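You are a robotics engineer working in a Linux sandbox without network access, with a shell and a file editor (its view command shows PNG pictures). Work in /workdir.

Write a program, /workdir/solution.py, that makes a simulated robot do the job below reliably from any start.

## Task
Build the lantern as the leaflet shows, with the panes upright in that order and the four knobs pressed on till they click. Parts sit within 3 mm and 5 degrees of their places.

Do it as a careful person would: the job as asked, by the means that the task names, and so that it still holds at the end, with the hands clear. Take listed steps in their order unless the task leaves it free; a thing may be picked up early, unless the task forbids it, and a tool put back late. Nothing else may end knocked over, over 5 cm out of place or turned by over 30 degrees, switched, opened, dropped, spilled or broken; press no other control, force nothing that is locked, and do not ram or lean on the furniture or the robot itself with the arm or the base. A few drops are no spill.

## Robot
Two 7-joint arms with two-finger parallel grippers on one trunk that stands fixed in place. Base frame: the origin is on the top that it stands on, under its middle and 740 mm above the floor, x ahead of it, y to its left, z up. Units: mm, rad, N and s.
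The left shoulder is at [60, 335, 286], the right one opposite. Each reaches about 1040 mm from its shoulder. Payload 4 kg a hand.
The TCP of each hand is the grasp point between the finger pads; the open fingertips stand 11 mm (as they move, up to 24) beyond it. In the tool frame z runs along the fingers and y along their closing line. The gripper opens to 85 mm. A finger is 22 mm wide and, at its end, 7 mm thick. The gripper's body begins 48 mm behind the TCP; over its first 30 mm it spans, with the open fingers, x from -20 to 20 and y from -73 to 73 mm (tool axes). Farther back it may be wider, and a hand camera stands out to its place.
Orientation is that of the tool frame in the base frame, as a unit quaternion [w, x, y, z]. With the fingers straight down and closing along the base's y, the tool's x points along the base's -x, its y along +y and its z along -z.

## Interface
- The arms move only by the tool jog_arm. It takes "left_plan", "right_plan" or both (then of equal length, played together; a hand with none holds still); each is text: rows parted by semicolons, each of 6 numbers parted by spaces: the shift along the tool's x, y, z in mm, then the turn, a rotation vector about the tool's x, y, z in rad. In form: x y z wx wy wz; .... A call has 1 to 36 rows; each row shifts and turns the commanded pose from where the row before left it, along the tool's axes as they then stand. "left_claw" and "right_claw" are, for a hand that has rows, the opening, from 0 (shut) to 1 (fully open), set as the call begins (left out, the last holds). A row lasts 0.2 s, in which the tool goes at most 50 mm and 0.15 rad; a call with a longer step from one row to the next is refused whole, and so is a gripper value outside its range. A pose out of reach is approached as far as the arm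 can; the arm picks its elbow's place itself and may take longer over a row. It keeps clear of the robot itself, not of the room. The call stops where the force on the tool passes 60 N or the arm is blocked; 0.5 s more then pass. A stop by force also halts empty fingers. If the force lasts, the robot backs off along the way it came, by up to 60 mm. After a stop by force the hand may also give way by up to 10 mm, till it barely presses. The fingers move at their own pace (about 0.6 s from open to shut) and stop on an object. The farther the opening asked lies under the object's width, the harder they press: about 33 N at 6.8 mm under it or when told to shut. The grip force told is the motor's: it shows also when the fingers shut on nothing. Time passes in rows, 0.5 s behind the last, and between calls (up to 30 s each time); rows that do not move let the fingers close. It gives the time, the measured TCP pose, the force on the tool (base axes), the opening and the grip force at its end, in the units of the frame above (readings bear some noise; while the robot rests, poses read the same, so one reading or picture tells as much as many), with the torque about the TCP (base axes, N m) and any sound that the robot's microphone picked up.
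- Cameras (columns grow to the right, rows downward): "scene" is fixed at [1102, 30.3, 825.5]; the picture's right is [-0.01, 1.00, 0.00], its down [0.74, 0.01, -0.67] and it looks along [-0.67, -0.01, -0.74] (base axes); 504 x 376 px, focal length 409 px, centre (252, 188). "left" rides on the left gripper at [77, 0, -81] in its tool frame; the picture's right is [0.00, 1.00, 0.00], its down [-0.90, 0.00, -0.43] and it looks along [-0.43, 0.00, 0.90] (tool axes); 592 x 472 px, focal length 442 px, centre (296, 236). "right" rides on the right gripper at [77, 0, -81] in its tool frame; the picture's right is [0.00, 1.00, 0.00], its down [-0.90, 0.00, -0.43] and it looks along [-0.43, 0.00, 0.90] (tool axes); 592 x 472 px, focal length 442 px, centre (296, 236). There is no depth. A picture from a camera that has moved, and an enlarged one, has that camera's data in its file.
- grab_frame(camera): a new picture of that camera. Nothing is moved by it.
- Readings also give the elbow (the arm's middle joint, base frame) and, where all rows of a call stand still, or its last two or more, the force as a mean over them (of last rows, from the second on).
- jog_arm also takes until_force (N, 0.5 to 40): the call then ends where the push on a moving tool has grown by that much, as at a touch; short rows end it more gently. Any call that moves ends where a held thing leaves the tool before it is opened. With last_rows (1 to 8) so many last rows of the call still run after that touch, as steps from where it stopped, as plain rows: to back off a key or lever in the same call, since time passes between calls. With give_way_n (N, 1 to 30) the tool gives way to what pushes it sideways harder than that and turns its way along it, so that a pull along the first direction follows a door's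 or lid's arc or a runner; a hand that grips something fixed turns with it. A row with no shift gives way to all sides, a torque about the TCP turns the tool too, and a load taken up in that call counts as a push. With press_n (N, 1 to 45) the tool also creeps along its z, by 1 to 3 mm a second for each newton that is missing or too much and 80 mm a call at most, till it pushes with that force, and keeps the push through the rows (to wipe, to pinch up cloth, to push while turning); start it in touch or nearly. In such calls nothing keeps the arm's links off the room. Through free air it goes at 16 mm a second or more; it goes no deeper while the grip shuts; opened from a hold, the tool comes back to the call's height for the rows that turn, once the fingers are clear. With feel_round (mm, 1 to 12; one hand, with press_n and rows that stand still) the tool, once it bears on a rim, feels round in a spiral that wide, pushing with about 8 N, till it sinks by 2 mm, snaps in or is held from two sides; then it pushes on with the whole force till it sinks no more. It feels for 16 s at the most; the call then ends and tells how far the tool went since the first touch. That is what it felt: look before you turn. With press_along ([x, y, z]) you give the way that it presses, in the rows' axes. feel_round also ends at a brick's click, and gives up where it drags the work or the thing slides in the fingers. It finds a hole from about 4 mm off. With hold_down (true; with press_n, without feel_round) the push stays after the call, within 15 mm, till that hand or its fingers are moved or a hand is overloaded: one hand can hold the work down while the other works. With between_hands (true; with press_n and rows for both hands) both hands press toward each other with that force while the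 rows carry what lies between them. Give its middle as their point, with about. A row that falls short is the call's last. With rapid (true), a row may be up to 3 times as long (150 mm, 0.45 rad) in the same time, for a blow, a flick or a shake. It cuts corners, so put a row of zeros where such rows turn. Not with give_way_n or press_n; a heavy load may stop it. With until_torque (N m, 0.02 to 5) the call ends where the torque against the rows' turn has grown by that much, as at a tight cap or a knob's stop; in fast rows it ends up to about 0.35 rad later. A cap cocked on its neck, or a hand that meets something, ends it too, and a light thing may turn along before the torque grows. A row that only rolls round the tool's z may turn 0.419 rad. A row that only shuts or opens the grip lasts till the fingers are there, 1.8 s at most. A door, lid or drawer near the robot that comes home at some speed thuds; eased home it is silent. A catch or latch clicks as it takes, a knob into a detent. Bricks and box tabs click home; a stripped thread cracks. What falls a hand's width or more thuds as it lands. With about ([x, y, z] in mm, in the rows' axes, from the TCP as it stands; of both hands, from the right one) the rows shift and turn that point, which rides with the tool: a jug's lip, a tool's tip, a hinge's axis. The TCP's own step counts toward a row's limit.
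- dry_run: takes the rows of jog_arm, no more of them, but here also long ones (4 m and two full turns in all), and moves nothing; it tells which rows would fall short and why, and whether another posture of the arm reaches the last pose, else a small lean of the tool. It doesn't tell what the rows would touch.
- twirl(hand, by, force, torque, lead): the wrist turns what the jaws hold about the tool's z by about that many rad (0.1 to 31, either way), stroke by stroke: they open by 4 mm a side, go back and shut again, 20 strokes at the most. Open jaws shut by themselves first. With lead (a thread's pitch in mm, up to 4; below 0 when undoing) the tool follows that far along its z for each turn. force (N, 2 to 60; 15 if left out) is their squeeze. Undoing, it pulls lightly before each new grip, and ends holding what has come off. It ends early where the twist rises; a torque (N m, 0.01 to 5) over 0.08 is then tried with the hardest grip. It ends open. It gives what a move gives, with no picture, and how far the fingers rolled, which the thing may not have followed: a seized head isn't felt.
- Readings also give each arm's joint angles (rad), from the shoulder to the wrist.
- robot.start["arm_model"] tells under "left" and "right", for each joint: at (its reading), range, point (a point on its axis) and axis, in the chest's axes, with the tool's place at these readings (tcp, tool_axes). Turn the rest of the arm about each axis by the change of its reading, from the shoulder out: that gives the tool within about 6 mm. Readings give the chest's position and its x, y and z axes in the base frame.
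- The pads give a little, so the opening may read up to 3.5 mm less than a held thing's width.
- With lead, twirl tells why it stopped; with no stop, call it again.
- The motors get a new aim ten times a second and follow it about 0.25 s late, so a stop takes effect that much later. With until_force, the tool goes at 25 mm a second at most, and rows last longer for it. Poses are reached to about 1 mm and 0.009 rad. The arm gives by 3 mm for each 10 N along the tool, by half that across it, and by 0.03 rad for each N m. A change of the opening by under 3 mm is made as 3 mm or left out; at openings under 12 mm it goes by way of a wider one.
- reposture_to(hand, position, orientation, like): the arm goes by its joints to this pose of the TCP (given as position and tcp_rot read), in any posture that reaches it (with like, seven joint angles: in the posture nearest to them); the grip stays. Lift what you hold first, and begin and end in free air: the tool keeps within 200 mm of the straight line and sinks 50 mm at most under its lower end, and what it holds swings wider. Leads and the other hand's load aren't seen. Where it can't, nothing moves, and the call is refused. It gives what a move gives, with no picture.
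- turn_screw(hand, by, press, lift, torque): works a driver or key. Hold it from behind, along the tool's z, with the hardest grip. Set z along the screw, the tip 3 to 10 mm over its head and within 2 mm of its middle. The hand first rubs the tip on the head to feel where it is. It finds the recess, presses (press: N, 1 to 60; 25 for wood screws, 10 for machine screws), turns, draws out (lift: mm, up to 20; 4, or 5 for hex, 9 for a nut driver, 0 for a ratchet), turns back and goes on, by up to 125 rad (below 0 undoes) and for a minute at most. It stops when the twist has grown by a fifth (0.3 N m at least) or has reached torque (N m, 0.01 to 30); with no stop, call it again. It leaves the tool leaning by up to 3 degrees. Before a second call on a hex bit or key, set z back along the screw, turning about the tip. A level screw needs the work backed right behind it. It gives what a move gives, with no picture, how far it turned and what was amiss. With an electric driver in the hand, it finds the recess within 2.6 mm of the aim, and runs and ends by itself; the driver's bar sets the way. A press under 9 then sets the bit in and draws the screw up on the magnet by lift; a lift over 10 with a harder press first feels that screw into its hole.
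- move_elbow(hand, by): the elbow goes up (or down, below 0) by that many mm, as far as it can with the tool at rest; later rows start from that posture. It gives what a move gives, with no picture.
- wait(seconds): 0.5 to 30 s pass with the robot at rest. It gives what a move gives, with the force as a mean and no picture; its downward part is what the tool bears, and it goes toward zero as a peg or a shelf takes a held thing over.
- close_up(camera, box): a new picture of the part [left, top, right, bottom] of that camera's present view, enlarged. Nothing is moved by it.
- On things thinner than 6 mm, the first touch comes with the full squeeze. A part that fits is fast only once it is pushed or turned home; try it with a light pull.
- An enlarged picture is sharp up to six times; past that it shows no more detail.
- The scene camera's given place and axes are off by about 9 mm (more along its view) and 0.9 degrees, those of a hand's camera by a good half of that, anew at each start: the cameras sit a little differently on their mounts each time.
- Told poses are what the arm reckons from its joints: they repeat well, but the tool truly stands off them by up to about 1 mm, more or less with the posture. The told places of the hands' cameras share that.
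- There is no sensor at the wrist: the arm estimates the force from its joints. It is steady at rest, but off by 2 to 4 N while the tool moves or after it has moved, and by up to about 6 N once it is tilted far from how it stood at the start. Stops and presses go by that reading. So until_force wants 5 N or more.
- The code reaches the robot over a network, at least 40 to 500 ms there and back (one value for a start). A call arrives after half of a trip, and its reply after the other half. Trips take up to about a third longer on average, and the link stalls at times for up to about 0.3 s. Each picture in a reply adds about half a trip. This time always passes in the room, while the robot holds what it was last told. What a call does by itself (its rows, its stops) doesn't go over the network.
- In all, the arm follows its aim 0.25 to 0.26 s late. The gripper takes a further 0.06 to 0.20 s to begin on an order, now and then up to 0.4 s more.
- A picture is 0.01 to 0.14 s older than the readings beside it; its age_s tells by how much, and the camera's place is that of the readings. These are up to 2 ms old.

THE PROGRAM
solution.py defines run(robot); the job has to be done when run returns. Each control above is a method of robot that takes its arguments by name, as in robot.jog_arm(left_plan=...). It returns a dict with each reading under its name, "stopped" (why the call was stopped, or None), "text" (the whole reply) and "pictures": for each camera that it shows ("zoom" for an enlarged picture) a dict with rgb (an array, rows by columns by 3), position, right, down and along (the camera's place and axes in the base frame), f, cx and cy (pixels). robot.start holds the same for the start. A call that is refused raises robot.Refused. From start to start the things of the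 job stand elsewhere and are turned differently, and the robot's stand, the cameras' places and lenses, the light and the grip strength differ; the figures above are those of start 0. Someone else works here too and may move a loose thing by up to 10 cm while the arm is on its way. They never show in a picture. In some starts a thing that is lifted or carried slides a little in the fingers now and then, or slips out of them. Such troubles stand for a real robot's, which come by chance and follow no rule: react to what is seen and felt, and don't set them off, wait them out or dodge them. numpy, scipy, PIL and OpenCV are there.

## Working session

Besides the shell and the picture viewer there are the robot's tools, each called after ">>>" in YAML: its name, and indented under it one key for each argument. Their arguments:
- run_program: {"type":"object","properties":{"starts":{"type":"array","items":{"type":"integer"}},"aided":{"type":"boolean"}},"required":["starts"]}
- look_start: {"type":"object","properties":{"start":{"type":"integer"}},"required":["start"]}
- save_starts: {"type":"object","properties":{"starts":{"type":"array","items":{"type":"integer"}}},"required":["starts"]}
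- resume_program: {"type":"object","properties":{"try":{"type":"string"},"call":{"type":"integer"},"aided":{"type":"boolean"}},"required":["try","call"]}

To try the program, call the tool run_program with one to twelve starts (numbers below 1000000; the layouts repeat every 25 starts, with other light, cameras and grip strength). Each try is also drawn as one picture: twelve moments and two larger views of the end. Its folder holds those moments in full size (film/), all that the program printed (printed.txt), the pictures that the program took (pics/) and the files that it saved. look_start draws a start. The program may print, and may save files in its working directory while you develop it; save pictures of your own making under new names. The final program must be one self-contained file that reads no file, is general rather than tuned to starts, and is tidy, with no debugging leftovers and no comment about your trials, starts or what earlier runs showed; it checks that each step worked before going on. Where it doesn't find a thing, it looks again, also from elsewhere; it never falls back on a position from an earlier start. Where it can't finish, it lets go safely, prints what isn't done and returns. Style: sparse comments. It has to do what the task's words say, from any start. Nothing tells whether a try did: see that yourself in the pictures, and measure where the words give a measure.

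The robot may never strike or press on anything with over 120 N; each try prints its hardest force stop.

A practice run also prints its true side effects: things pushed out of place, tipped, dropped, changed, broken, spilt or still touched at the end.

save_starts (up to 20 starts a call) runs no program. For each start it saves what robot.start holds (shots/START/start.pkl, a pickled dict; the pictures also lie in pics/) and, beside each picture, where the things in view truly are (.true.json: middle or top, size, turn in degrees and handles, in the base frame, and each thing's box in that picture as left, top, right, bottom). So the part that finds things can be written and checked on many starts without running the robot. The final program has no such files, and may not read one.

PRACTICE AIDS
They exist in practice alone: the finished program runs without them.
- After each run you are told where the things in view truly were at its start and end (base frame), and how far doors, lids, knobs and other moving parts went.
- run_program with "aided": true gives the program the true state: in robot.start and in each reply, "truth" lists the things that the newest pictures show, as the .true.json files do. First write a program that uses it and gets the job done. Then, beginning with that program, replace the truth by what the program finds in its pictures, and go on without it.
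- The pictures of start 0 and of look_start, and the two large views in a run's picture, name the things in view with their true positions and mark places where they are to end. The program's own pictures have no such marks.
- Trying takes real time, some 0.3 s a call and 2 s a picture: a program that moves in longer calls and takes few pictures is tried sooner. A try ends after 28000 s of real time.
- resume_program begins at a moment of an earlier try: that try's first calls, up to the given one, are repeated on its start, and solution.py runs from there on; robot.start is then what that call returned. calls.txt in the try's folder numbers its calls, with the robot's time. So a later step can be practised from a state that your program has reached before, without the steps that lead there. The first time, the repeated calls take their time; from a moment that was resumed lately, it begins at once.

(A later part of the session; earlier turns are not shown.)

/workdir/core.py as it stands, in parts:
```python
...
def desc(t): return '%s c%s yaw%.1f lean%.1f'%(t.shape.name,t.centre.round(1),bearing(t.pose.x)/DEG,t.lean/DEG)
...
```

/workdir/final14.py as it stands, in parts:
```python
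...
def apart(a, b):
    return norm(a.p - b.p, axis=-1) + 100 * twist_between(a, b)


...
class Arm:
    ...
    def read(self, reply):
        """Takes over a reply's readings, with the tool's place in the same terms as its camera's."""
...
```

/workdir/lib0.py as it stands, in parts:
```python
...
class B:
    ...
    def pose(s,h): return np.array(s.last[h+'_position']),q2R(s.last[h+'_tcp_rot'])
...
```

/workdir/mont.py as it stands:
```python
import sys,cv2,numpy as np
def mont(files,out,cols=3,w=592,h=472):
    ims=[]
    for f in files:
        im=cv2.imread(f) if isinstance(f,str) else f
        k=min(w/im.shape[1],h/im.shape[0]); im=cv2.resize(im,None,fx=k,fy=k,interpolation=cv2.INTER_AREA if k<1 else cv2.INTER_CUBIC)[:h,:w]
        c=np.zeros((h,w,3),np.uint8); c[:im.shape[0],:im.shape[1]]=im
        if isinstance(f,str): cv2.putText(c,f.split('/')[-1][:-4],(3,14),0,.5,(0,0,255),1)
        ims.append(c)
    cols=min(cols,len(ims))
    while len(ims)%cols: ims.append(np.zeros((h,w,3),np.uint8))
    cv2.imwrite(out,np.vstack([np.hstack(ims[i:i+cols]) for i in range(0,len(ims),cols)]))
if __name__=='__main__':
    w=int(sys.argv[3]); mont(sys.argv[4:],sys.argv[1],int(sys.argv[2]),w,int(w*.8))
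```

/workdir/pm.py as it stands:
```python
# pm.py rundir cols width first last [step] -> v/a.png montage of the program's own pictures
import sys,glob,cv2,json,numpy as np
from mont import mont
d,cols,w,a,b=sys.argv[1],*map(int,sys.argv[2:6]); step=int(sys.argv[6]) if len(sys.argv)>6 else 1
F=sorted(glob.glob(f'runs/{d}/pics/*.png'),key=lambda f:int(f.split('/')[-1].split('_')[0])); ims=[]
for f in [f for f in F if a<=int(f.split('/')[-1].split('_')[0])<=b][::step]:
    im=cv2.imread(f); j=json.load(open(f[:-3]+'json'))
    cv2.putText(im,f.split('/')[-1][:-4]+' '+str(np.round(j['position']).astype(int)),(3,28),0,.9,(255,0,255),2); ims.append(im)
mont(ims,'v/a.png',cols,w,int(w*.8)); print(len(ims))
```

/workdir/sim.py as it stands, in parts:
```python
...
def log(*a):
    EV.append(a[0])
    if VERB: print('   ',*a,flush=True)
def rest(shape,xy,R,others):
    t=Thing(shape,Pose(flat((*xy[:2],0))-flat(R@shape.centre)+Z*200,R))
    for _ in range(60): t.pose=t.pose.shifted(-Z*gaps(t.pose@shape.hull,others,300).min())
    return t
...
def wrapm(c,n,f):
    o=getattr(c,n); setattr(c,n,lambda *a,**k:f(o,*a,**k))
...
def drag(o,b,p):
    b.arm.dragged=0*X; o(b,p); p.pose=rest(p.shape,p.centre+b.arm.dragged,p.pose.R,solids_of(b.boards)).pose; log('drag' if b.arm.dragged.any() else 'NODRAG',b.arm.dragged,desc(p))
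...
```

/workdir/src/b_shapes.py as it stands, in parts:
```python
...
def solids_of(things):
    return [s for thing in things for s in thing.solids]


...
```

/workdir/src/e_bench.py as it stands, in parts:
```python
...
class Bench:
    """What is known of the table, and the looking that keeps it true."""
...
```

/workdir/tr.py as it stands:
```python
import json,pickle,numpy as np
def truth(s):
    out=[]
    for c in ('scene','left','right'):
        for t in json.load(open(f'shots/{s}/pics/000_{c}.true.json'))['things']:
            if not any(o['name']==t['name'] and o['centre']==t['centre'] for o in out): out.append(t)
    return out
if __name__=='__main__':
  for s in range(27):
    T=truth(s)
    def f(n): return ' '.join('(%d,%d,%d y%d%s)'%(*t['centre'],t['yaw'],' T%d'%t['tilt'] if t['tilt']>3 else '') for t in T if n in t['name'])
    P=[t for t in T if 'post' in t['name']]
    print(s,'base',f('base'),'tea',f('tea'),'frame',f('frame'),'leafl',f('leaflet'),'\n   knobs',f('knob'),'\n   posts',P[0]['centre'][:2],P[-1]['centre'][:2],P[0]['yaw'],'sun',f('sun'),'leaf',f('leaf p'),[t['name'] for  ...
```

```bash
cd /workdir && cat sim.py; cat sims.sh; cat dev_log.py
```

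```text
# kinematic offline simulation with perfect vision:  sim.py starts... [drop=P] [seed=N] [v]
from core import *
from tr import truth
import time,core
G=core.__dict__
opt=dict(a.split('=') for a in sys.argv[1:] if '=' in a); VERB='v' in sys.argv
class Kin(FakeRobot):
    def __init__(s,start):
        super().__init__(start); s.t=0; s.A={}
        for n in ('left','right'):
            c=Chain(s.start['arm_model'][n],Pose(s.start['chest position'],np.array(s.start['chest axes']).T)); q=np.array(s.start[n+'_joint angles'])
            w,x,y,z=s.start[n+'_tcp_rot']
            s.A[n]=dict(c=c,q=q,aim=Pose(s.start[n+'_position'],Rotation.from_quat([x,y,z,w]).as_matrix()),w=85,f=0)
            s.start['pictures'][n].update(s.pic(n))
        s.held=0
    def pic(s,n):
        if n=='scene': return s.start['pictures'][n]
        P=s.A[n]['aim']@LENS; return dict(s.start['pictures'][n],position=P.p,right=P.x,down=P.y,along=P.z)
    def reply(s,text=''):
        r=dict(stopped=None,text=text,t=s.t)
        for n,a in s.A.items():
            x,y,z,w=Rotation.from_matrix(a['aim'].R).as_quat()
            r.update({n+'_tcp_rot':[w,x,y,z],n+'_position':a['aim'].p,n+'_width':a['w'],n+'_finger_force':a['f'],n+'_joint angles':a['q']})
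        return r
    def play(s,k):
        n='left' if 'left_plan' in k else 'right'; a=s.A[n]; aim,q,ok=a['aim'],a['q'],True
        for row in k[n+'_plan'].split(';'):
            v=np.array(row.split(),float); aim=aim@Pose(v[:3],turn(v[3:])); q2=a['c'].solve(q,aim)
            if q2 is None: ok=False
            else: q=q2
        return n,a,aim,q,ok
    def dry_run(s,**k): s.t+=.3; return s.reply('' if s.play(k)[4] else 'fall short')
    def jog_arm(s,**k):
        n,a,aim,q,ok=s.play(k); a.update(aim=aim,q=q); s.t+=.8+.2*k[n+'_plan'].count(';')
        for row in k[n+'_plan'].split(';'):
            v=np.array(row.split(),float); assert norm(v[:3])<=50 and norm(v[3:])<=.15,v
        if not ok: log('SHORT',a['c'].polar(aim),q); a['aim']=a['c'].forward(q)[0]
        if n+'_claw' in k: w=k[n+'_claw']*85; a['w']=max(w,s.held); a['f']=30*(w<s.held); s.held*=w<s.held
        return s.reply()
    def reposture_to(s,hand,position,orientation,like):
        w,x,y,z=orientation; s.A[hand].update(aim=Pose(position,Rotation.from_quat([x,y,z,w]).as_matrix()),q=np.array(like)); s.t+=7; return s.reply()
    def grab_frame(s,camera): return dict(pictures={camera:s.pic(camera)})
    def close_up(s,camera,box): return dict(pictures={'zoom':s.pic(camera)})
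EV=[]
def log(*a):
    EV.append(a[0])
    if VERB: print('   ',*a,flush=True)
def rest(shape,xy,R,others):
    t=Thing(shape,Pose(flat((*xy[:2],0))-flat(R@shape.centre)+Z*200,R))
    for _ in range(60): t.pose=t.pose.shifted(-Z*gaps(t.pose@shape.hull,others,300).min())
    return t
def layout(s,r):
    T=truth(s); g=lambda n:[t for t in T if t['name'].endswith(n)]; P=lambda t,z=0:standing(flat(t['centre'])+Z*z,t['yaw']*DEG)
    base=Thing(BASE,P(g('base')[0])); posts=[Thing(POST,P(t,16)) for t in g('post')]
    pb=Thing(POST_BOARD,Pose(flat(np.mean([p.pose.p for p in posts],0)),posts[0].pose.R)@Pose(-Y*75))
    panes=[Thing(p,P(g(p.name)[0],9)) for p in PANES]
    qb=Thing(PANE_BOARD,Pose(flat(np.mean([p.pose.p for p in panes],0)),panes[0].pose.R)@Pose(X*75))
    L=P(g('leaflet')[0]) if g('leaflet') else pb.pose@Pose((225,263,0))
    W=[base,Thing(LEAFLET,L@Pose(-Y*93)@LEAFLET_REST),qb,pb,Thing(FRAME,P(g('frame')[0],9))]+posts+panes
    W.append(Thing(STAND,L@Pose(-Y*93)))
    K=g('knob')
    while len(K)<4: K.append(dict(centre=pb.pose@(-80+50*len(K),-90,0),tilt=0))
    for sh,ts in ((TEALIGHT,g('tealight')),(KNOB,K)):
        for t in ts: W.append(rest(sh,t['centre'],turn(Z*r.uniform(0,7))@turn(Y*t['tilt']*DEG),pb.solids))
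    return W
def settle(b,part,lean_only=False):
    sh=part.shape; lean=part.lean/DEG
    if sh in (TEALIGHT,KNOB):
        new=(0 if lean<55 else 136) if sh is TEALIGHT else (0 if lean<25 else 86 if lean<120 else 150)
        part.pose=rest(sh,part.centre,turn(Z*bearing(part.pose.z))@turn(Y*new*DEG),solids_of(b.boards)).pose
def drop(b,part,r):
    sh=part.shape
    for _ in range(500):
        xy=part.centre+r.uniform()*(b.built[0].centre-part.centre)+r.normal(0,60,3); yaw=turn(Z*r.uniform(0,7))
        R=yaw@{TEALIGHT:tilted(r.choice([0,136])),KNOB:tilted(r.choice([0,86,86,150])),POST:tilted(90)@QUARTERS[r.integers(4)],FRAME:Pose()}.get(sh,tilted(90)@QUARTERS[1]).R
        t=rest(sh,xy,R,b.others(part))
        low=(t.pose@sh.hull)[:,2].min()
        if low<17 and gaps(flat(t.centre)[None]+Z*low,b.others(part))[0]<2 and gaps(t.pose@sh.hull+Z*5,b.trunk()).min()>1 and t.centre[0]>30 and b.things[1].pose.local(t.centre)[2]>0: part.pose=t.pose; return
def simulate(s,seed,pdrop):
    r=np.random.default_rng(seed*100+s); R=Kin(s); b=Builder(R); del EV[:]; b.plans=[]; b.r=r; b.pdrop=pdrop
    b.picture=b.scene.sight.without([x for a in b.arms for x in a.solids()])
    b.unfold(); b.things=layout(s,r); b.built=b.things[:1]; b.boards=b.things[2:4]; b.easel=[t for t in b.things if t.shape in (LEAFLET,STAND)]
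    t0=time.time()
    try:
        if not b.glance(b.things[1].centre): log('NOGLANCE')
        b.unknown=0; b.calibrate(); b.build(); b.leave(); res='ok'
    except Trouble as e: res='FAIL at %d: %s'%(len(b.built),e)
    from collections import Counter
    print(s,res,'t%.0f cpu%.0f maxplan%.1f'%(R.t,time.time()-t0,max(b.plans)),'takes',len(b.plans),dict(Counter(e for e in EV if e not in('plan','put') and not e.startswith('drop'))),flush=True)
    return b
G['grooved']=lambda *a:0; G['filled']=lambda *a,**k:.8; G['fit']=lambda *a,**k:.8; G['align']=lambda *a,**k:True; G['calibrate']=lambda c,t,v,o:np.zeros(len(v))
def inspect(b,thing,ways=None,border=25):
    n=3 if thing.shape in (KNOB,POST) else 2; b.views=v=b.views_of(thing,n,border)
    if len(v)<n: log('FEWVIEWS',desc(thing),len(v))
    return True
Bench.inspect=inspect
def wrapm(c,n,f):
    o=getattr(c,n); setattr(c,n,lambda *a,**k:f(o,*a,**k))
def close_on(o,a,width,gently): a.robot.held=0; a.set_width(width+6); a.robot.held=width; a.set_width(0)
wrapm(Arm,'close_on',close_on)
def plan(o,p,*a):
    t=time.time()
    try: r=o(p,*a)
    finally: B[0].plans.append(time.time()-t)
    if r: log('plan',desc(a[0]),r.arm.name,'tilt',round(between(r.grasp.hand.z,-Z)/DEG),r.grasp.exact,r.grasp.hand.p,r.opening,'cost %.1f'%r.cost,[round(c) for c,_ in p.staging],'%.1fs'%(time.time()-t))
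    if a[0].shape in SLENDER and a[0].lean>.5 and not p.staging: log('NOSTAGE')
    return r
def drag(o,b,p):
    b.arm.dragged=0*X; o(b,p); p.pose=rest(p.shape,p.centre+b.arm.dragged,p.pose.R,solids_of(b.boards)).pose; log('drag' if b.arm.dragged.any() else 'NODRAG',b.arm.dragged,desc(p))
wrapm(Builder,'drag',drag)
wrapm(Builder,'plan',plan); B=[None]
wrapm(Builder,'__init__',lambda o,b,r:(o(b,r),B.__setitem__(0,b))[0])
def put(o,b,p):
    if not hasattr(p,'was') and setattr(p,'was',1) is None and b.r.uniform()<b.pdrop:
        b.arm.release(85); b.go(b.home(b.arm)); drop(b,p,b.r); raise Trouble('drop '+p.shape.name.split()[-1])
    r=o(b,p); log('put',bool(r),desc(p),b.arm.chain.polar(b.arm.tool))
    if not r: settle(b,p)
    return r
wrapm(Builder,'put',put)
def lower(b,part,target,depth): b.arm.glide(b.arm.tool.shifted(target.p-part.pose.p-Z*SLACK*(not depth)))
Builder.lower=lower
def jog(o,a,poses,width=None,**k):
    if k.get('until_force')==6 and a.width>70: poses=[p for p in poses if gaps(p@finger_points(85.),solids_of(B[0].boards)).min()>-.5] or poses[:1]
    if k.get('press_n')==6: a.dragged=poses[-1].p-a.aim.p
    r=o(a,poses,width,**k); a.clicks+=k.get('press_n',0)>20
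    return 'touch' if a.width==0 and k.get('until_force')==7 else r
wrapm(Arm,'jog',jog)
wrapm(Trouble,'__init__',lambda o,e,m:(o(e,m),log(m.replace('the ','').replace('does not sit in its place','stop')))[0])
wrapm(Bench,'straighten',lambda o,b,t:(lambda q,r:(r and log('str%.1f'%t,q),r)[1])(b.arm.joints,o(b,t)))
wrapm(Arm,'travel',lambda o,a,g,*x,**k:o(a,g,*x,**k) or log('noway',a.name,a.chain.polar(a.aim),a.chain.polar(g)))
if __name__=='__main__':
    for s in [int(a) for a in sys.argv[1:] if a.isdigit()]: simulate(s,int(opt.get('seed',0)),float(opt.get('drop',0)))
#!/bin/bash
# sims.sh "starts A" "starts B" options
export OMP_NUM_THREADS=1 OPENBLAS_NUM_THREADS=1; cd /workdir
(timeout 570 python3 sim.py $1 ${@:3} > /tmp/s1 2>&1 &  timeout 570 python3 sim.py $2 ${@:3} > /tmp/s2 2>&1; wait); cat /tmp/s1 /tmp/s2 | sed "s/'//g; s/ lies where no hand can take it/ NOHAND/g; s/ cpu.*takes//" | cut -c1-260
import pickle, time
np.set_printoptions(suppress=True, linewidth=200, precision=2)
_views = []
_LOG = open('log.txt', 'w')
_state = {'truth': None, 'calls': 0, 't': 0}
def note(*a):
    print('[c%d t%.0f v%d]' % (_state['calls'], _state['t'], len(_views) - 1), *a, file=_LOG, flush=True)
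def _keep(view, extra=None):
    P = view.told
    pic = dict(position=P.p, right=P.x, down=P.y, along=P.z, f=view.f, cx=view.middle[0] + .5, cy=view.middle[1] + .5)
    pickle.dump(dict(pic=pic, png=cv2.imencode('.png', view.raw)[1], cam=view.camera.name, mount=(view.camera.mount.p, view.camera.mount.R), truth=_state['truth'], extra=extra,
                     blockers=[(s.kind, s.pose.p, s.pose.R, s.half) for s in view.blockers]), open('view%03d.pkl' % len(_views), 'wb'))
    view.number = len(_views)
    _views.append(0)
def desc(t): return 'None' if t is None else '%s c%s yaw%.1f lean%.1f/%.0f'%(t.shape.name,t.centre.round(1),bearing(t.pose.x)/DEG,t.lean/DEG,bearing(t.pose.z)/DEG)
def hook(owner, name, after):
    f = owner[name] if isinstance(owner, dict) else getattr(owner, name)
    def g(*a, **k):
        r = f(*a, **k); after(r, *a, **k); return r
    owner.__setitem__(name, g) if isinstance(owner, dict) else setattr(owner, name, g)
def _world():
    b = _state['bench']
    return dict(things=[(t.shape.name, t.pose.p, t.pose.R, t in b.built, t is b.arm.load) for t in b.things], tool=(b.arm.tool.p, b.arm.tool.R), width=b.arm.width, call=_state['calls'])
hook(View, '__init__', lambda r, v, p, c: setattr(v, 'raw', np.asarray(p['rgb'])))
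hook(Bench, '__init__', lambda r, b, *a: _state.update(bench=b))
hook(Arm, 'look', lambda v, *a, **k: _keep(v, _world()))
hook(Bench, 'overview', lambda v, *a, **k: _keep(v, _world()))
hook(globals(), 'likeliest', lambda r, g, v, o: g and g[0].shape is not LEAFLET and note('  likeliest', len(g), desc(r[0]), round(r[1], 2), r[0] and round(filled(r[0], v, o), 2)))
hook(globals(), 'calibrate', lambda r, c, t, *a: note('  calibrate', r, c.mount.p, rotvec(c.mount.R) / DEG, desc(t[0])))
hook(globals(), 'align', lambda r, v, *a: r or note('  align failed'))
hook(Bench, 'add_leaflet', lambda r, b, v, *a: note('leaflet', len(v), desc(r)))
hook(Bench, 'straighten', lambda r, b, t: r and note('STRAIGHTENED', t))
hook(Bench, 'inspect', lambda r, b, t, *a, **k: note('inspect', r, desc(t)))
hook(Bench, 'sightings', lambda r, *a, **k: note('sightings', [desc(t) for t in r[:4]]))
hook(Arm, 'travel', lambda r, a, g, *x, **k: r or note('  no way to', a.chain.polar(g)))
hook(Trouble, '__init__', lambda r, e, *a: note('TROUBLE', *a))
class Spy:
    def __init__(s, robot): s.r = robot; s.start = robot.start; s.Refused = robot.Refused
    def __getattr__(s, n):
        def call(**k):
            _state['calls'] += 1
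            r = getattr(s.r, n)(**k)
            _state['t'] = r.get('t', _state['t'])
            if r.get('truth'): _state['truth'] = r['truth']
            odd = [l for l in r['text'].split('\n') if not l.startswith(('t:', 'left_', 'right_', 'chest', 'left joints', 'right joints', 'taken', 'every row', 'stops so far')) and 'of its own' not in l]
            if odd or r['stopped']: note('   ', n, str(r['stopped']).replace('the force on the tool changed by as much as was asked; the commanded pose now lies on the row\'s line, as far along as the tool got', 'touch'), [o[:230] for o in odd if str(r['stopped']) not in o])
            return r
        return call
```

```bash
cd /workdir && cat src/d_arm.py
```

```text
# ---------------------------------------------------------------- the arms

HAND_DOWN = np.diag([1.0, -1.0, -1.0])
LENS = Pose((77, 0, -81.25), turn((-0.349, -0.349, 1.5426)))
FULL_OPEN, STANDOFF = 85.0, 50.0
UPPER_ARM, FOREARM, WRIST, NEAREST, FARTHEST = 421.0, 314.0, 310.0, 250.0, 725.0
PALM = [rod(46, -330, -72), box((40, -16, -122), (102, 16, -72)), box((30, -48, -170), (72, 48, -140))]


def fingertip(width):
    """How far the fingertips stand beyond the TCP at this opening."""
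    return min(24.0, np.sqrt(57 ** 2 - (width / 2 - 5) ** 2) - 32)


def linkage(width):
    """The joints of one finger as (y, z): inner and outer pivot, elbow, outer and inner end."""
    link = np.array([width / 2 - 5, np.sqrt(57 ** 2 - (width / 2 - 5) ** 2)])
    inner, outer = np.array([12.7, -77]), np.array([30.6, -83.5])
    return inner, outer, outer + 31.8 * heading(bearing(link) - 56 * DEG)[:2], outer + link + (0, 0.1), inner + link


@lru_cache
def finger_points(width):
    tip = fingertip(width)
    pads = [(x, y, tip - z) for x in np.linspace(-11, 11, 7) for y in (0, 3.5, 7) for z in (0, 4, 9, 16, 24, 34)]
    backs = [(x, 14, tip - z) for x in (-7, 0, 7) for z in (10, 17, 25, 34)]
    side = np.array(pads + backs) + (0, width / 2, 0)
    return np.vstack([side, side * (1, -1, 1)])


@lru_cache
def hand_balls(width):
    """The hand behind its fingertips, as rows of a centre and a radius."""
    inner, outer, elbow, knuckle, root = linkage(width)
    heel = np.array([width / 2 + 8, fingertip(width) - 40])
    links = ((inner, root, 12), (outer, elbow, 6), (elbow, knuckle, 6), (knuckle, heel, 6))
    side = [(s * x, *p, 8) for a, b, x in links for p in np.linspace(a, b, 6) for s in (-1, 1)]
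    side += [(0, 16, -80, 22), (0, 6, -110, 40), (-46, 8, -108, 22), (-46, 8, -128, 22), (54, 32, -155, 22), (54, 11, -155, 22)]
    middle = [(82, 0, -93, 26), (55, 0, -110, 16)] + [(0, 0, z, 54) for z in range(-150, -320, -32)]
    return np.vstack([side, np.array(side) * (1, -1, 1, 1), middle])


def finger_solids(width):
    tip, half = fingertip(width), width / 2
    parts = (((-12, half - 0.7, tip - 39), (12, half + 8, tip + 1)), ((-9, half, tip - 45), (9, half + 17, tip)),
             ((-21, half - 1, -80), (21, half + 38, tip - 35)))
    return [box(np.multiply(a, (1, s, 1)), np.multiply(b, (1, s, 1))) for a, b in parts for s in (-1, 1)]


def dots(points, radius=0.0):
    return np.c_[points, np.full(len(points), radius)]


def gaps(points, solids, within=80.0):
    """How far each point is from the table and the solids; exact up to within."""
    out = points[:, 2].copy()
    low, high = points.min(0, initial=1e4), points.max(0, initial=-1e4)
    squares = np.einsum('ij,ij->i', points, points)
    for solid in solids:
        centre, reach = solid.pose.p, norm(solid.half) + within
        if norm(centre - centre.clip(low, high)) < reach:
            near = np.flatnonzero(squares - points @ (2 * centre) < reach ** 2 - centre @ centre)
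            out[near] = np.minimum(out[near], solid.distance(points[near]))
    return out


def clearance(balls, poses, solids):
    """The least gap between the solids and the balls (rows of a centre and a radius) in each pose."""
    points = poses @ balls[:, :3]
    return (gaps(points.reshape(-1, 3), solids, balls[:, 3].max() + 30).reshape(points.shape[:-1]) - balls[:, 3]).min(-1)


def lean_cost(height):
    """What it costs to point the tool so that its z has this vertical part."""
    lean = np.arccos(np.clip(-height, -1, 1)) / DEG
    return np.where(lean < 66, (lean / 35) ** 2 + (np.maximum(lean - 46, 0) / 8) ** 2, np.inf)


class Chain:
    """One arm's kinematics."""

    def __init__(self, model, chest):
        self.zero, self.limits = np.array(model['at']), np.array(model['range']).T
        self.points = chest @ model['point']
        self.axes = unit(np.array(model['axis']) @ chest.R.T)
        self.tool = chest @ Pose(model['tcp'], np.array(model['tool_axes']).T)
        self.sense = np.sign(self.axes[0, 2])
        self.foot = flat(self.points[0])
        self.shoulder = self.foot + Z * self.points[1, 2]

    def forward(self, q):
        R, p = np.eye(3), np.zeros(3)
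        points, axes = np.empty((7, 3)), np.empty((7, 3))
        for k, angle in enumerate(q - self.zero):
            points[k], axes[k] = R @ self.points[k] + p, R @ self.axes[k]
            R = turn(axes[k] * angle) @ R
            p = points[k] - R @ self.points[k]
        return Pose(p, R) @ self.tool, points, axes

    def solve(self, q, goal):
        """The nearest joint angles that reach the goal, or None."""
        low, high = self.limits[0] + 0.03, self.limits[1] - 0.03
        for _ in range(25):
            tool, points, axes = self.forward(q)
            miss = np.r_[(goal.p - tool.p) / 300, rotvec(goal.R @ tool.R.T)]
            if norm(miss) < 0.002:
                return q
            slopes = np.r_[np.cross(axes, tool.p - points).T / 300, axes.T]
            for _ in range(2):
                step = slopes.T @ np.linalg.solve(slopes @ slopes.T + 1e-4 * np.eye(6), miss)
                slopes = slopes * ~(((q <= low) & (step < 0)) | ((q >= high) & (step > 0)))
            q = np.clip(q + step * min(1, 0.3 / max(abs(step).max(), 1e-9)), low, high)
        return None

    def polar(self, pose):
        """The wrist's distance and bearing from the arm's foot; the tool's height, lean (two parts) and spin."""
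        out = pose.p - WRIST * pose.z - self.foot
        R = turn(-Z * bearing(out)) @ pose.R
        lean = swing(-Z, R[:, 2])
        return np.r_[norm(out[:2]), bearing(out), pose.p[2], rotvec(lean)[:2], bearing(lean.T @ R[:, 0])]

    def from_polar(self, c):
        R = turn(Z * c[1]) @ turn((c[3], c[4], 0)) @ turn(Z * c[5]) @ HAND_DOWN
        return Pose(self.foot + c[0] * heading(c[1]) + WRIST * flat(R[:, 2]) + Z * c[2], R)

    def raised(self, c, height, inward=0.0, aside=0.0):
        """The polar pose at another height, drawn in at least as far as the arm's reach demands."""
        rise = height + WRIST * np.cos(norm(c[3:5])) - self.shoulder[2]
        reach = np.sqrt(max((FARTHEST - 15) ** 2 - rise ** 2, NEAREST ** 2))
        return np.r_[min(c[0] - inward, reach), c[1] + aside / c[0], height, c[3:]]

    def sketch(self, tools):
        """With the elbow up: the wrist's distance from the shoulder, its bend and rough joint angles."""
        wrist = tools.p - WRIST * tools.z - self.shoulder
        stretch, out = norm(wrist, axis=-1), unit(flat(wrist))
        d = np.clip(stretch, NEAREST, FARTHEST)
        elbow = np.arccos((d * d - UPPER_ARM ** 2 - FOREARM ** 2) / (2 * UPPER_ARM * FOREARM))
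        shoulder = np.arccos(wrist[..., 2] / stretch) - np.arcsin(FOREARM * np.sin(elbow) / d)
        ahead, up = (tools.z * out).sum(-1), tools.z[..., 2]
        bend = np.arccos(np.clip(ahead * np.sin(shoulder + elbow) + up * np.cos(shoulder + elbow), -1, 1))
        spin = wrap(bearing(tools.x * (1 - tools.z[..., 2:]) + tools.z * tools.x[..., 2:]) - bearing(out))
        pitch = wrap(np.arctan2(ahead, up) - shoulder - elbow)
        return stretch, bend, np.stack([self.sense * bearing(out), shoulder, 0 * d, elbow, 0 * d, pitch, self.sense * spin], -1)

    def effort(self, tools):
        """What it costs the arm to take each pose; infinite where it can't."""
        stretch, bend, q = self.sketch(tools)
        strains = (stretch - 685) / 15, (290 - stretch) / 20, (bend - 1.6) * 8, -q[..., 5] * 2, (abs(q[..., 0]) - 1.6) * 4
        cost = lean_cost(tools.z[..., 2]) + (q[..., 6] / 2.4) ** 2 + (tools.y[..., 2] / 0.4) ** 2 + np.maximum(strains, 0).sum(0)
        before_pole = q[..., 0] * self.sense * np.sign(self.foot[1]) > -1.55
        return np.where((stretch > NEAREST) & (stretch < FARTHEST) & (bend < 1.95) & before_pole, cost, np.inf)

    def reaches(self, tool, solids):
        q = self.posture(tool) if self.effort(tool) < np.inf else None
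        return q is not None and self.leeway(q, solids) > 0

    def posture(self, tool):
        """Joint angles with the elbow up that reach the pose with some room to spare, or None."""
        stretch, _, rough = self.sketch(tool)
        q = self.solve(rough.clip(*self.limits), tool) if NEAREST < stretch < FARTHEST else None
        return q if q is not None and abs(q - rough).max() < 1.3 else None

    def balls(self, q, sway=0.0):
        """The links as balls, which are larger by sway at the elbow."""
        joints = np.c_[self.forward(q)[1][[2, 3, 5]], 52 + sway * np.array([0.5, 1, 0])]
        return np.vstack([np.linspace(joints[0], joints[1], 5), np.linspace(joints[1], joints[2], 7)])

    def leeway(self, q, solids):
        return clearance(self.balls(q, 70), Pose(), solids) - 12


class Arm:
    def __init__(self, robot, name):
        start = robot.start
        self.robot, self.name, self.camera = robot, name, Camera(robot, name)
        self.chain = Chain(start['arm_model'][name], Pose(start['chest position'], np.array(start['chest axes']).T))
        self.offsets, self.bias = [], np.zeros(3)
        self.load = self.grip = None  # the thing held, and its pose in the tool's frame
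        self.dropped = None
        self.calibrated = False
        self.clicks = 0  # catches heard to take, less those heard to let go
        self.drifts = [np.zeros(3)]  # how far the tool lately stood off its aim
        self.read(start)
        self.reconcile(self.camera.sight)
        self.aim = self.tool

    def read(self, reply):
        """Takes over a reply's readings, with the tool's place in the same terms as its camera's."""
        w, x, y, z = reply[self.name + '_tcp_rot']
        self.reply = reply
        self.told = np.array(reply[self.name + '_position'])
        self.place(Pose(self.told + self.bias, Rotation.from_quat([x, y, z, w]).as_matrix()))
        self.width, self.squeeze = reply[self.name + '_width'], reply[self.name + '_finger_force']
        self.joints = np.array(reply[self.name + '_joint angles'])
        heard = ' '.join(text for text in reply.get('text', '').splitlines() if text.startswith('heard'))
        self.clicks += heard.count('snap') + heard.count('click') - heard.count('pop')

    def reconcile(self, view):
        """Places the tool by its camera. Their told places differ by a shift in the base frame and one in the tool's."""
        tool = view.told @ LENS.inv()
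        self.offsets.append(np.c_[np.eye(3), tool.R, tool.p - self.told])
        rows = np.vstack(self.offsets + [np.eye(6, 7) * (0.3, 0.3, 0.7, 0.1, 0.1, 0.1, 0)])
        shift = np.linalg.lstsq(rows[:, :6], rows[:, 6], rcond=None)[0][3:]
        self.bias = np.median(np.array(self.offsets[-9:]) @ np.r_[0, 0, 0, -shift, 1], axis=0)
        self.place(tool.shifted(-tool.R @ shift))

    def place(self, tool):
        self.tool = tool
        if self.load:
            self.load.pose = tool @ self.grip

    def plan_text(self, poses):
        steps = [a.inv() @ b for a, b in zip([self.aim] + poses, poses)]
        return '; '.join(' '.join(f'{v:.6f}' for v in np.r_[s.p, Rotation.from_matrix(s.R).as_rotvec()]) for s in steps)

    def jog(self, poses, width=None, **options):
        """Sends the tool through the poses, one a row. Gives why it was stopped, or None."""
        start, stopped = self.aim, None
        if width is not None:
            options[self.name + '_claw'] = float(np.clip(width / FULL_OPEN, 0, 1))
        while poses and not stopped:
            rows, poses = poses[:36], poses[36:]
            self.read(self.robot.jog_arm(**{self.name + '_plan': self.plan_text(rows)}, **options))
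            stopped = self.reply['stopped']
            self.aim = min([self.aim] + rows, key=lambda row: apart(row, self.tool)) if stopped else rows[-1]
        if 'the measured one' in str(stopped):
            self.aim = self.tool
        self.track(start, stopped or 'press_n' in options)
        if self.load and (self.width < 1.2 or 'left the tool' in str(stopped)):
            raise self.loss()
        return stopped

    def loss(self):
        self.dropped, self.load = self.load, None
        return Trouble(f'the {self.dropped.shape.name} slipped out of the fingers')

    def track(self, start, forced):
        """Keeps the reckoned aim in step with the robot's own."""
        moved_far = norm(start.p - self.aim.p) > 45 or twist_between(start, self.aim) > 0.02
        if forced or moved_far or norm(self.tool.p - self.aim.p) > 3:
            share = 1 if twist_between(self.aim, self.tool) > 0.025 else 0 if forced else 0.25
            self.aim = Pose(self.tool.p, self.aim.toward(self.tool, share).R)
            self.drifts = []
        self.drifts.append(self.tool.p - self.aim.p)

    def aiming(self, goal):
        """The aim that brings the tool to a goal close by."""
        return Pose(goal.p - np.mean(self.drifts[-4:], axis=0), goal.R @ self.tool.R.T @ self.aim.R)

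    def hold(self, thing, grip):
        self.load, self.grip = thing, grip
        self.place(self.tool)

    def release(self, width):
        self.load = None
        self.set_width(width)

    def way(self, goal, step, start=None):
        start = start or self.aim
        count = int(max(norm(goal.p - start.p) / step, norm(rotvec(goal.R @ start.R.T)) / min(0.14, step / 100))) + 1
        return [start.toward(goal, (k + 1) / count) for k in range(count)]

    def glide(self, goal, step=15.0, rest=1, **options):
        return self.jog(self.way(goal, step) + [goal] * rest, **options)

    def retreat(self, *ways):
        """Moves a little along the first of the ways that is in reach. Tells whether nothing hindered that."""
        goal = next((goal for goal in (self.aim.shifted(30 * way) for way in ways) if self.allows([goal])), None)
        return goal is not None and not self.glide(goal, 5, until_force=20)

    def push_down(self, force, path=None, **options):
        self.jog(path or [self.aim] * 6, press_n=force, press_along=(-Z @ self.tool.R).tolist(), **options)

    def set_width(self, width):
        return self.jog([self.aim] * 4, width)

    def close_on(self, width, gently):
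        """Shuts the fingers on a thing this wide; gently, they go only as far under its width as a steady hold needs."""
        for target in width - np.array([1.4, 1.6, 1.9, 2.3, 2.8, 3.5, 4.2]) if gently else (0,):
            if gently:
                self.set_width(width + 5)
            if not self.set_width(target) and self.squeeze > 1.5:
                break

    def allows(self, poses):
        poses = [poses[k] for k in np.unique(np.linspace(len(poses) - 1, 0, min(len(poses), 36)).astype(int))]
        try:
            return 'fall short' not in self.robot.dry_run(**{self.name + '_plan': self.plan_text(poses)})['text']
        except self.robot.Refused:
            return False

    def bulk(self, width=None):
        width = self.width if width is None else width
        parts = [hand_balls(width), dots(finger_points(width)[::5], 3)]
        if self.load:
            parts.append(dots(self.grip @ np.vstack([self.load.shape.corners, self.load.shape.inside[:60]]), 1))
        return np.vstack(parts)

    def routes(self, goal):
        """Ways to the goal that swing round the arm's foot: the direct one, arches of growing height, then detours."""
        a, b = self.chain.polar(self.aim), self.chain.polar(goal)
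        wound = self.chain.sense * self.joints[6]
        a[5] = wound + wrap(a[5] - wound)
        ends = [np.r_[b[:5], spin] for spin in b[5] + np.array([0, -2, 2]) * np.pi if abs(spin) < 3.9]
        ends.sort(key=lambda end: abs(end[5] - a[5]) + 2 * abs(end[5]))
        top = max(a[2], b[2])
        arches = [[(share, top + lift), (1 - share, top + lift)] for lift in (0, 30, 60, 100, 150, 210) for share in (0, 0.2)]
        detours = rng.uniform([(0, a[2], -50, -80), (0.2, top, -50, 0), (1, b[2], -50, -80)],
                              [(0, a[2] + 250, 50, 80), (0.8, 520, 250, 0), (1, b[2] + 250, 50, 80)], (30, 3, 4))
        for end, bends in itertools.chain(itertools.product(ends, [[]] + arches), itertools.product(ends, detours)):
            stops = [a] + [self.chain.raised(a + share * (end - a), *where) for share, *where in bends] + [end]
            path = []
            for c, d in zip(stops, stops[1:]):
                change = d - c
                length = norm(change[:3] * (1, max(c[0], d[0]), 1))
                angle = np.hypot(change[1] + change[5], norm(change[3:5]))
                for s in np.linspace(c, d, int(max(length / 32, angle / 0.13)) + 2)[1:]:
                    path += self.way(self.chain.from_polar(s), 45, path[-1] if path else None)
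            yield path

    def follows(self, path, solids):
        q = self.joints
        least = min(0, self.chain.leeway(q, solids) - 10)
        for pose in path:
            q = self.chain.solve(q, pose)
            if q is None or self.chain.leeway(q, solids) < least:
                return False
        return True

    def travel(self, goal, solids, width=None, margin=25.0):
        """Goes to the goal by a way that keeps clear of the solids."""
        bulk = self.bulk() if width is None else np.vstack([self.bulk(), self.bulk(width)])
        ends = clearance(bulk, stack([self.aim, goal]), solids)
        refusals = 0
        for path in self.routes(goal):
            dense = [a.toward(b, s) for a, b in zip([self.aim] + path, path) for s in (0.5, 1)]
            away = np.array([[norm(pose.p - end.p) for end in (self.aim, goal)] for pose in dense])
            needed = np.minimum(margin, (ends - 1.5 + 0.12 * np.maximum(away - 30, 0)).min(1))
            if refusals < 4 and (clearance(bulk, stack(dense), solids) > needed).all() and self.follows(path, solids):
                if self.allows(path):
                    eased = [dense[0]] + path[:-1] + [dense[-2], goal, goal]
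                    stopped = self.jog(eased, width)
                    if stopped or apart(self.tool, goal) > 12:
                        raise Trouble(f'the {self.name} arm did not arrive ({stopped})')
                    return True
                refusals += 1
        return False

    def reposture(self, goal):
        x, y, z, w = Rotation.from_matrix(goal.R).as_quat()
        self.read(self.robot.reposture_to(hand=self.name, position=goal.p.tolist(), orientation=[w, x, y, z],
                                          like=self.chain.posture(goal).tolist()))
        self.aim = self.tool

    def solids(self, tool=None):
        """The arm as it stands, or as it would stand with its tool there."""
        joints = self.chain.posture(tool) if tool else self.joints
        links = [ball(radius, centre) for *centre, radius in self.chain.balls(joints)]
        return [s.at(tool or self.tool) for s in finger_solids(self.width) + PALM] + links

    def sight(self, tool):
        """The view that the camera would have with the tool there; it holds no fresh picture."""
        self.camera.sight.told = tool @ LENS
        return self.camera.sight

    def look(self, points=None, border=12.0):
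        self.sight(self.tool)
        view = self.camera.shoot(points, border)
        self.reconcile(view)
        view.blockers = [s.at(self.tool).grown(0 if self.calibrated else 6) for s in finger_solids(self.width)]
        return view
```

```bash
cd /workdir
python3 - <<'EOF'
s=open('sim.py').read()
s=s.replace("""def drag(o,b,p):
    b.arm.dragged=0*X; o(b,p); p.pose=rest(p.shape,p.centre+b.arm.dragged,p.pose.R,solids_of(b.boards)).pose; log('drag' if b.arm.dragged.any() else 'NODRAG',b.arm.dragged,desc(p))
wrapm(Builder,'drag',drag)
""","""def drag(o,b,p):
    for a in b.arms: a.dragged=0*X
    was=b.built[0].pose; o(b,p); p.pose=rest(p.shape,p.centre+b.arm.dragged,p.pose.R,solids_of(b.boards)).pose
    log('drag' if b.arm.dragged.any() else 'shove' if apart(was,b.built[0].pose)>3 else 'NODRAG',b.arm.dragged,desc(p),desc(b.built[0]))
wrapm(Builder,'make_room',drag)
Bench.relocate=lambda b:None
""")
open('sim.py','w').write(s)
EOF
./sims.sh "9" "22"; cat tp3.py; ls runs/042_start229 runs/038_start204 | head -30; cat src/b_shapes.py | sed -n 60,128p
```

```text
9 ok t688 15 {tealight stop: 1, str1.4: 1}
22 ok t778 17 {tealight stop: 1, knob stop: 2}
from tp2 import *
n,s,i=map(int,sys.argv[1:4]); b=scene(n,s,i); base=b.built[0]; print(desc(base),[desc(t) for t in b.easel[:1]])
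F=standing(flat(base.centre),bearing(b.easel[0].pose.x)); table=table_outline([b.picture])
for u,v in eval(sys.argv[4]):
    x,y,_=F@np.array([u,v,0]); k=lying(x,y,bearing(F.x),b); b.things.append(k); t0=time.time()
    r=next(b.shoves(k,table),None); t1=time.time()-t0
    if r:
        displace(b.built,Pose(r[2])); p=b.plan(k); displace(b.built,Pose(-r[2]))
        print((u,v),r[0].name,'way',F.R.T@r[2],'lean',round(between(r[1].z,-Z)/DEG),'tool',F.local(r[1].p),F.R.T@r[1].z,F.R.T@r[1].x,'plan',p and round(p.cost),'%.1fs'%t1,flush=True)
    else: print((u,v),'none','drag',next(b.planner(k).drags(b.arms,table),[0,0,None])[2],'%.1fs'%t1,flush=True)
    b.things.remove(k)
runs/038_start204:
calls.txt
film
film.png
log.txt
pics
printed.txt
solution.py
state0047.pkl
state0078.pkl
state0110.pkl
state0144.pkl
state0178.pkl
state0212.pkl
state0242.pkl
state0270.pkl
state0305.pkl
state0333.pkl
state0363.pkl
state0394.pkl
state0434.pkl
state0474.pkl
state0529.pkl
view000.pkl
view001.pkl
view002.pkl
view003.pkl
view004.pkl
view005.pkl
view006.pkl
                 [loop(rim, z, 4) for z in (0, 99)] + [line((*c, 0), (*c, 99), 4) for c in rim]
                 + [line((x, -1.2, z), (x, 1.2, z), 0.4) for x in (-37.5, 37.5) for z in (0, 99)], halo=(12, 0, 12))


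PITCH, DECK, TENON, BODY, PIN, FRAME_THICK, RECESS = 42.0, 20.0, 12.0, 100.0, 118.0, 10.0, 4.0
QUARTERS = spins(4)

BASE = Shape('base', 'brown', [box((-56, -56, 0), (56, 56, DECK - 0.6))],
             [square(55.7, DECK, 6), square(56, 0, 12), ring(19.4, DECK - 0.5)]
             + [square(5.4, DECK - 0.6, 1.5, c * PITCH) for c in CORNERS], halo=(14, 14, 0))

SECTION = np.array([(-8, -8), (8, -8), (8, -2.15), (4, -2.15), (4, 2.15), (8, 2.15), (8, 8),
                    (2.15, 8), (2.15, 4), (-2.15, 4), (-2.15, 8), (-8, 8)]).clip(-7.92, 7.92)
POST = Shape('post', 'tan',
             [box((-7.92, -7.92, 0), (x, y, BODY)) for x, y in ((7.92, -2.15), (4, 4), (-2.15, 7.92))]
             + [box((2.15, 2.15, 0), (7.92, 7.92, BODY)), box((-5, -5, -TENON), (5, 5, 0)), rod(3.5, BODY, PIN - 1.2)],
             [loop(SECTION, 0, 1.5), loop(SECTION, BODY, 1), square(5, -TENON, 1), ring(2.3, PIN)]
             + [line((*c, 0), (*c, BODY), 5) for c in SECTION if abs(c).max() > 7],
             [[(3.5, BODY), (3.5, PIN - 1.2), (2.3, PIN)]])

FRAME = Shape('frame', 'brown',
              [box((-56, 32, 0), (56, 56, FRAME_THICK)).at(quarter) for quarter in QUARTERS],
              [square(half, z, step) for half in (56, 32) for z, step in ((0, 8), (FRAME_THICK, 4))]
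              + [ring(4.1, FRAME_THICK, c * PITCH) for c in CORNERS], halo=(12, 12, 0))

TEALIGHT = Shape('tealight', 'white', [rod(18.3, 0.2, 15.8), rod(3, 16, 30)], [ring(18.3, 0.2), ring(18.3, 15.8)],
                 [[(18.5, 0), (18.5, 16)], [(1.8, 17), (4.4, 22), (3.2, 29), (0.1, 35)]])

KNOB_HEIGHT = 22.0
KNOB = Shape('knob', 'gold', [rod(8.2, 0, 8.9), rod(9.2, 11.3, 15), rod(7.7, 10, 18.9), rod(4, 18, 21.4)],
             [ring(8.25, 0.1), ring(4.6, 0), ring(8.2, 9.1)],
             [[(8.5, 0.5), (8.5, 8.7)], [(7.9, 9.4), (9.2, 11.3), (9.7, 14.1), (7.9, 18.9), (4.1, 21.5), (0.1, 22)]], halo=(5, 5, 5))

# In the leaflet's order, anticlockwise from above.
PANES = [pane('blossom pane', 'pink'), pane('sun pane', 'yellow'), pane('leaf pane', 'green'), pane('snowflake pane', 'blue')]

# Spots (x, z) of a motif that are white, while those half a turn round are coloured. The other motifs have no top.
MARKS = {PANES[0]: [(0, 70), (0, 73), (22, 55), (14, 32)], PANES[2]: [(2, 75), (2, 79), (2, 82), (15, 69)]}
UPENDED = Pose(2 * PANES[0].centre) @ tilted(180)

HOLES = [Pose((x, 75, 16)) for x in (-78, -26, 26, 78)]
POST_BOARD = Shape('post board', 'board', [box((-110, -120, 0), (110, 120, 16))],
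                   [loop(CORNERS * (110, 120), z, 5) for z in (0, 16)] + [moved(square(5.5, 0, 1.5), hole) for hole in HOLES],
                   halo=(20, 20, 0))
POST_RACK = assembly('post rack', 'tan', [Thing(POST_BOARD, Pose())] + [Thing(POST, hole) for hole in HOLES])

SLOTS = [Pose((-75, y, 9)) for y in (-87, -29, 29, 87)]
PANE_BOARD = Shape('pane board', 'board', [box((-120, -120, 0), (120, 120, 9))]
                   + [box((-30, 2 * s, 0), (30, 8 * s, 16)).at(slot) for slot in SLOTS for s in (-1, 1)],
                   [square(120, z, 5) for z in (0, 9)]
                   + [moved(loop(CORNERS * (30, 3) + (0, y), 16, 4), slot) for slot in SLOTS for y in (-5, 5)], halo=(20, 20, 0))
PANE_RACK = assembly('pane rack', 'stained', [Thing(PANE_BOARD, Pose())] + [Thing(pane('pane', 'stained'), s) for s in SLOTS])

LEAFLET = Shape('leaflet', 'paper', [box((-210, 0, -3), (210, 297, 0))],
                [loop(CORNERS * (210, 148.5) + (0, 148.5), 0, 10)], halo=(30, 30, 0))
LEAFLET_REST = Pose((0, 0, 2), turn(X * 62 * DEG))
LEAFLET.cues['paper', 0.6] = rng.uniform((-210, 0, 0), (210, 297, 0), (150, 3))
LEAFLET.cues['paper', -0.7] = rng.uniform((15, 30, 0), (190, 100, 0), (150, 3))  # its two dark figures
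STAND = Shape('stand', 'board', [box((-210, 0, 0), (210, 190, 3))]
              + [box((x - 2, 32 * k, 60 * k - 60), (x + 2, 205 - 26 * k, 60 * k)) for x in (-126, 126) for k in (1, 2, 3)],
              [loop(CORNERS * (210, 95) + (0, 95), 3, 10)] + [line((x, 179.5, 3), (x, 103, 180), 10) for x in (-126, 126)])

STEPS = [TEALIGHT] + [POST] * 4 + PANES + [FRAME] + [KNOB] * 4

# Where the parts belong, in the base's frame.
POST_SEATS = [q @ Pose((-PITCH, -PITCH, DECK)) for q in QUARTERS]
PANE_SEATS = [q @ Pose((0, -PITCH, DECK)) for q in QUARTERS]
KNOB_SEATS = [seat.shifted(Z * (BODY + FRAME_THICK)) for seat in POST_SEATS]
TEALIGHT_SEAT = Pose(Z * (DECK - RECESS))
```

```bash
cd /workdir && sed -n '745,800p' runs/042_start229/calls.txt | cut -c1-170; ls runs/042_start229/pics | grep png | sort -n | sed -n '190,250p' | tr '\n' ' '; cat tp2.py | head -30
```

```text
745 1305.2 s jog_arm
746 1307.1 s jog_arm
747 1307.2 s dry_run
748 1309.4 s jog_arm
749 1309.8 s dry_run
750 1314.4 s jog_arm
751 1314.5 s dry_run
752 1314.7 s close_up
753 1314.9 s close_up
754 1318.5 s jog_arm
755 1318.7 s grab_frame
756 1318.9 s close_up
757 1323.8 s jog_arm
758 1325.7 s jog_arm
759 1327.7 s jog_arm
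760 1327.8 s close_up
761 1328.0 s close_up
762 1328.5 s dry_run
763 1330.8 s jog_arm
764 1330.9 s grab_frame
765 1331.1 s close_up
766 1335.3 s jog_arm
767 1337.1 s jog_arm
768 1339.3 s jog_arm
769 1339.5 s close_up
770 1339.7 s close_up
771 1340.5 s dry_run
772 1344.8 s jog_arm
773 1344.9 s close_up
774 1345.2 s dry_run
775 1349.1 s jog_arm
776 1349.2 s close_up
777 1349.6 s dry_run
778 1355.5 s jog_arm
779 1355.6 s close_up
780 1360.0 s dry_run
781 1364.0 s jog_arm
782 1364.1 s grab_frame
783 1369.3 s dry_run
784 1374.8 s jog_arm
785 1379.3 s jog_arm
786 1382.7 s jog_arm
787 1384.3 s jog_arm
788 1384.4 s dry_run
789 1386.4 s jog_arm
790 1386.5 s grab_frame
791 1386.8 s dry_run
792 1392.3 s jog_arm
793 1392.4 s grab_frame
794 1393.8 s dry_run
795 1396.9 s jog_arm
796 1397.0 s close_up
797 1397.3 s dry_run
798 1400.5 s jog_arm
799 1400.7 s close_up
800 1401.0 s dry_run
694_zoom.png 697_zoom.png 700_zoom.png 703_zoom.png 712_zoom.png 718_zoom.png 722_zoom.png 725_zoom.png 728_zoom.png 731_zoom.png 742_zoom.png 745_zoom.png 748_zoom.png 751_zoom.png 754_zoom.png 758_right.png 768_zoom.png 771_zoom.png 774_zoom.png 777_right.png 792_zoom.png 795_zoom.png 798_zoom.png 801_zoom.png 811_zoom.png 812_zoom.png 814_right.png 815_zoom.png 819_zoom.png 820_zoom.png 823_right.png 824_zoom.png 829_zoom.png 830_zoom.png 833_zoom.png 836_zoom.png 839_zoom.png 842_right.png 850_scene.png 853_right.png 856_zoom.png 859_zoom.png 862_zoom.png 865_right.png 868_right.png 871_right.png 874_right.png 877_right.png 880_right.png 883_right.png 886_right.png 889_right.png 892_right.png 895_zoom.png 898_zoom.png 901_zoom.png 905_zoom.png 908_zoom.png 911_zoom.png 914_zoom.png 917_zoom.png from tpocket import *
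import core
def pickable(b,k,kinds):
    P=b.planner(k)
    for own,(hands,width,exact) in kinds:
        picks=(k.pose if exact else Pose(k.centre-KNOB.centre))@stack(symmetries(KNOB))
        for arm in b.arms:
            taking=P.screen(arm,picks[None]@hands[:,None],width).min(1)
            for j in np.argsort(taking)[:25]:
                if taking[j]<np.inf and P.cheapest(arm,Grasp(hands[j],width,exact),0,picks).pose: return True
    return False
rolled=lambda rolls:[pinches([(8,Pose(Z*11,turn(X*r*DEG))) for r in rolls],23,(4,2),45,False,(0,-5,5))]
K=[('.',grasps(KNOB)[1:]),(',',grasps(KNOB)[:1]),('1',rolled((-10,10))),('2',rolled((-18,18)))]
if __name__=='__main__':
    n,s,i=map(int,sys.argv[1:4]); b=scene(n,s,i); base=b.built[0]; print(desc(base),[desc(t) for t in b.easel[:1]])
    F=standing(flat(base.centre),bearing(b.easel[0].pose.x))
    for v in range(140,-100,-15):
        row=''
        for u in range(-130,140,20):
            x,y,_=F@np.array([u,v,0]); c=''
            for a in (0,):
                k=lying(x,y,bearing(F.x)+a*DEG,b)
                if gaps(k.pose@KNOB.hull+Z*.5,b.others()).min()<0: c+=' '; continue
                c+=next((m for m,kinds in K if pickable(b,k,kinds)),'#')
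            row+=c+' '
        print('%4d'%v,row,flush=True)
```

>>> save_starts:
  starts: [229]

```text
shots/229: start.pkl, pics/000_scene.true.json, pics/000_right.true.json, pics/000_left.true.json
```

```bash
cd /workdir && python3 pm.py runs/042_start229 5 330 768 853 && cat core.py | head -50; cat tpocket.py | head -20
```

```text
from core import *
import time
def scene(n,s,i):
    b=builder(n,s,i); b.things=[t for t in b.things if t.built or t.shape is not KNOB]
    for a in b.arms: a.calibrated=True
    return b
def lying(x,y,a,b):
    R=turn(Z*a)@turn(X*83*DEG); p=Pose(np.array([x,y,0])-flat(R@KNOB.centre),R); t=Thing(KNOB,p.shifted(Z*(60-(p@KNOB.hull)[:,2].min())))
    floor=max([0]+[s.pose.p[2]+s.half[2] for s in solids_of(b.boards)[:9] if s.distance(np.array([[x,y,5.]]))[0]<0])
    t.pose=t.pose.shifted(Z*(floor-60)); return t
if __name__=='__main__':
    n,s,i=map(int,sys.argv[1:4]); b=scene(n,s,i); base=b.built[0]; print(desc(base),[desc(t) for t in b.easel[:1]])
    F=standing(flat(base.centre),bearing(b.easel[0].pose.x))
    for v in range(170,-100,-15):
        row=''
        for u in range(-130,140,20):
            x,y,_=F@np.array([u,v,0]); c=''
            for a in (0,90):
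                k=lying(x,y,bearing(F.x)+a*DEG,b)
                if gaps(k.pose@KNOB.hull+Z*.5,b.others()).min()<0: c+=' '; continueTraceback (most recent call last):
  File "/workdir/pm.py", line 9, in <module>
    mont(ims,'v/a.png',cols,w,int(w*.8)); print(len(ims))
    ~~~~^^^^^^^^^^^^^^^^^^^^^^^^^^^^^^^^
  File "/workdir/mont.py", line 11, in mont
    while len(ims)%cols: ims.append(np.zeros((h,w,3),np.uint8))
          ~~~~~~~~^~~~~
ZeroDivisionError: integer modulo by zero
```

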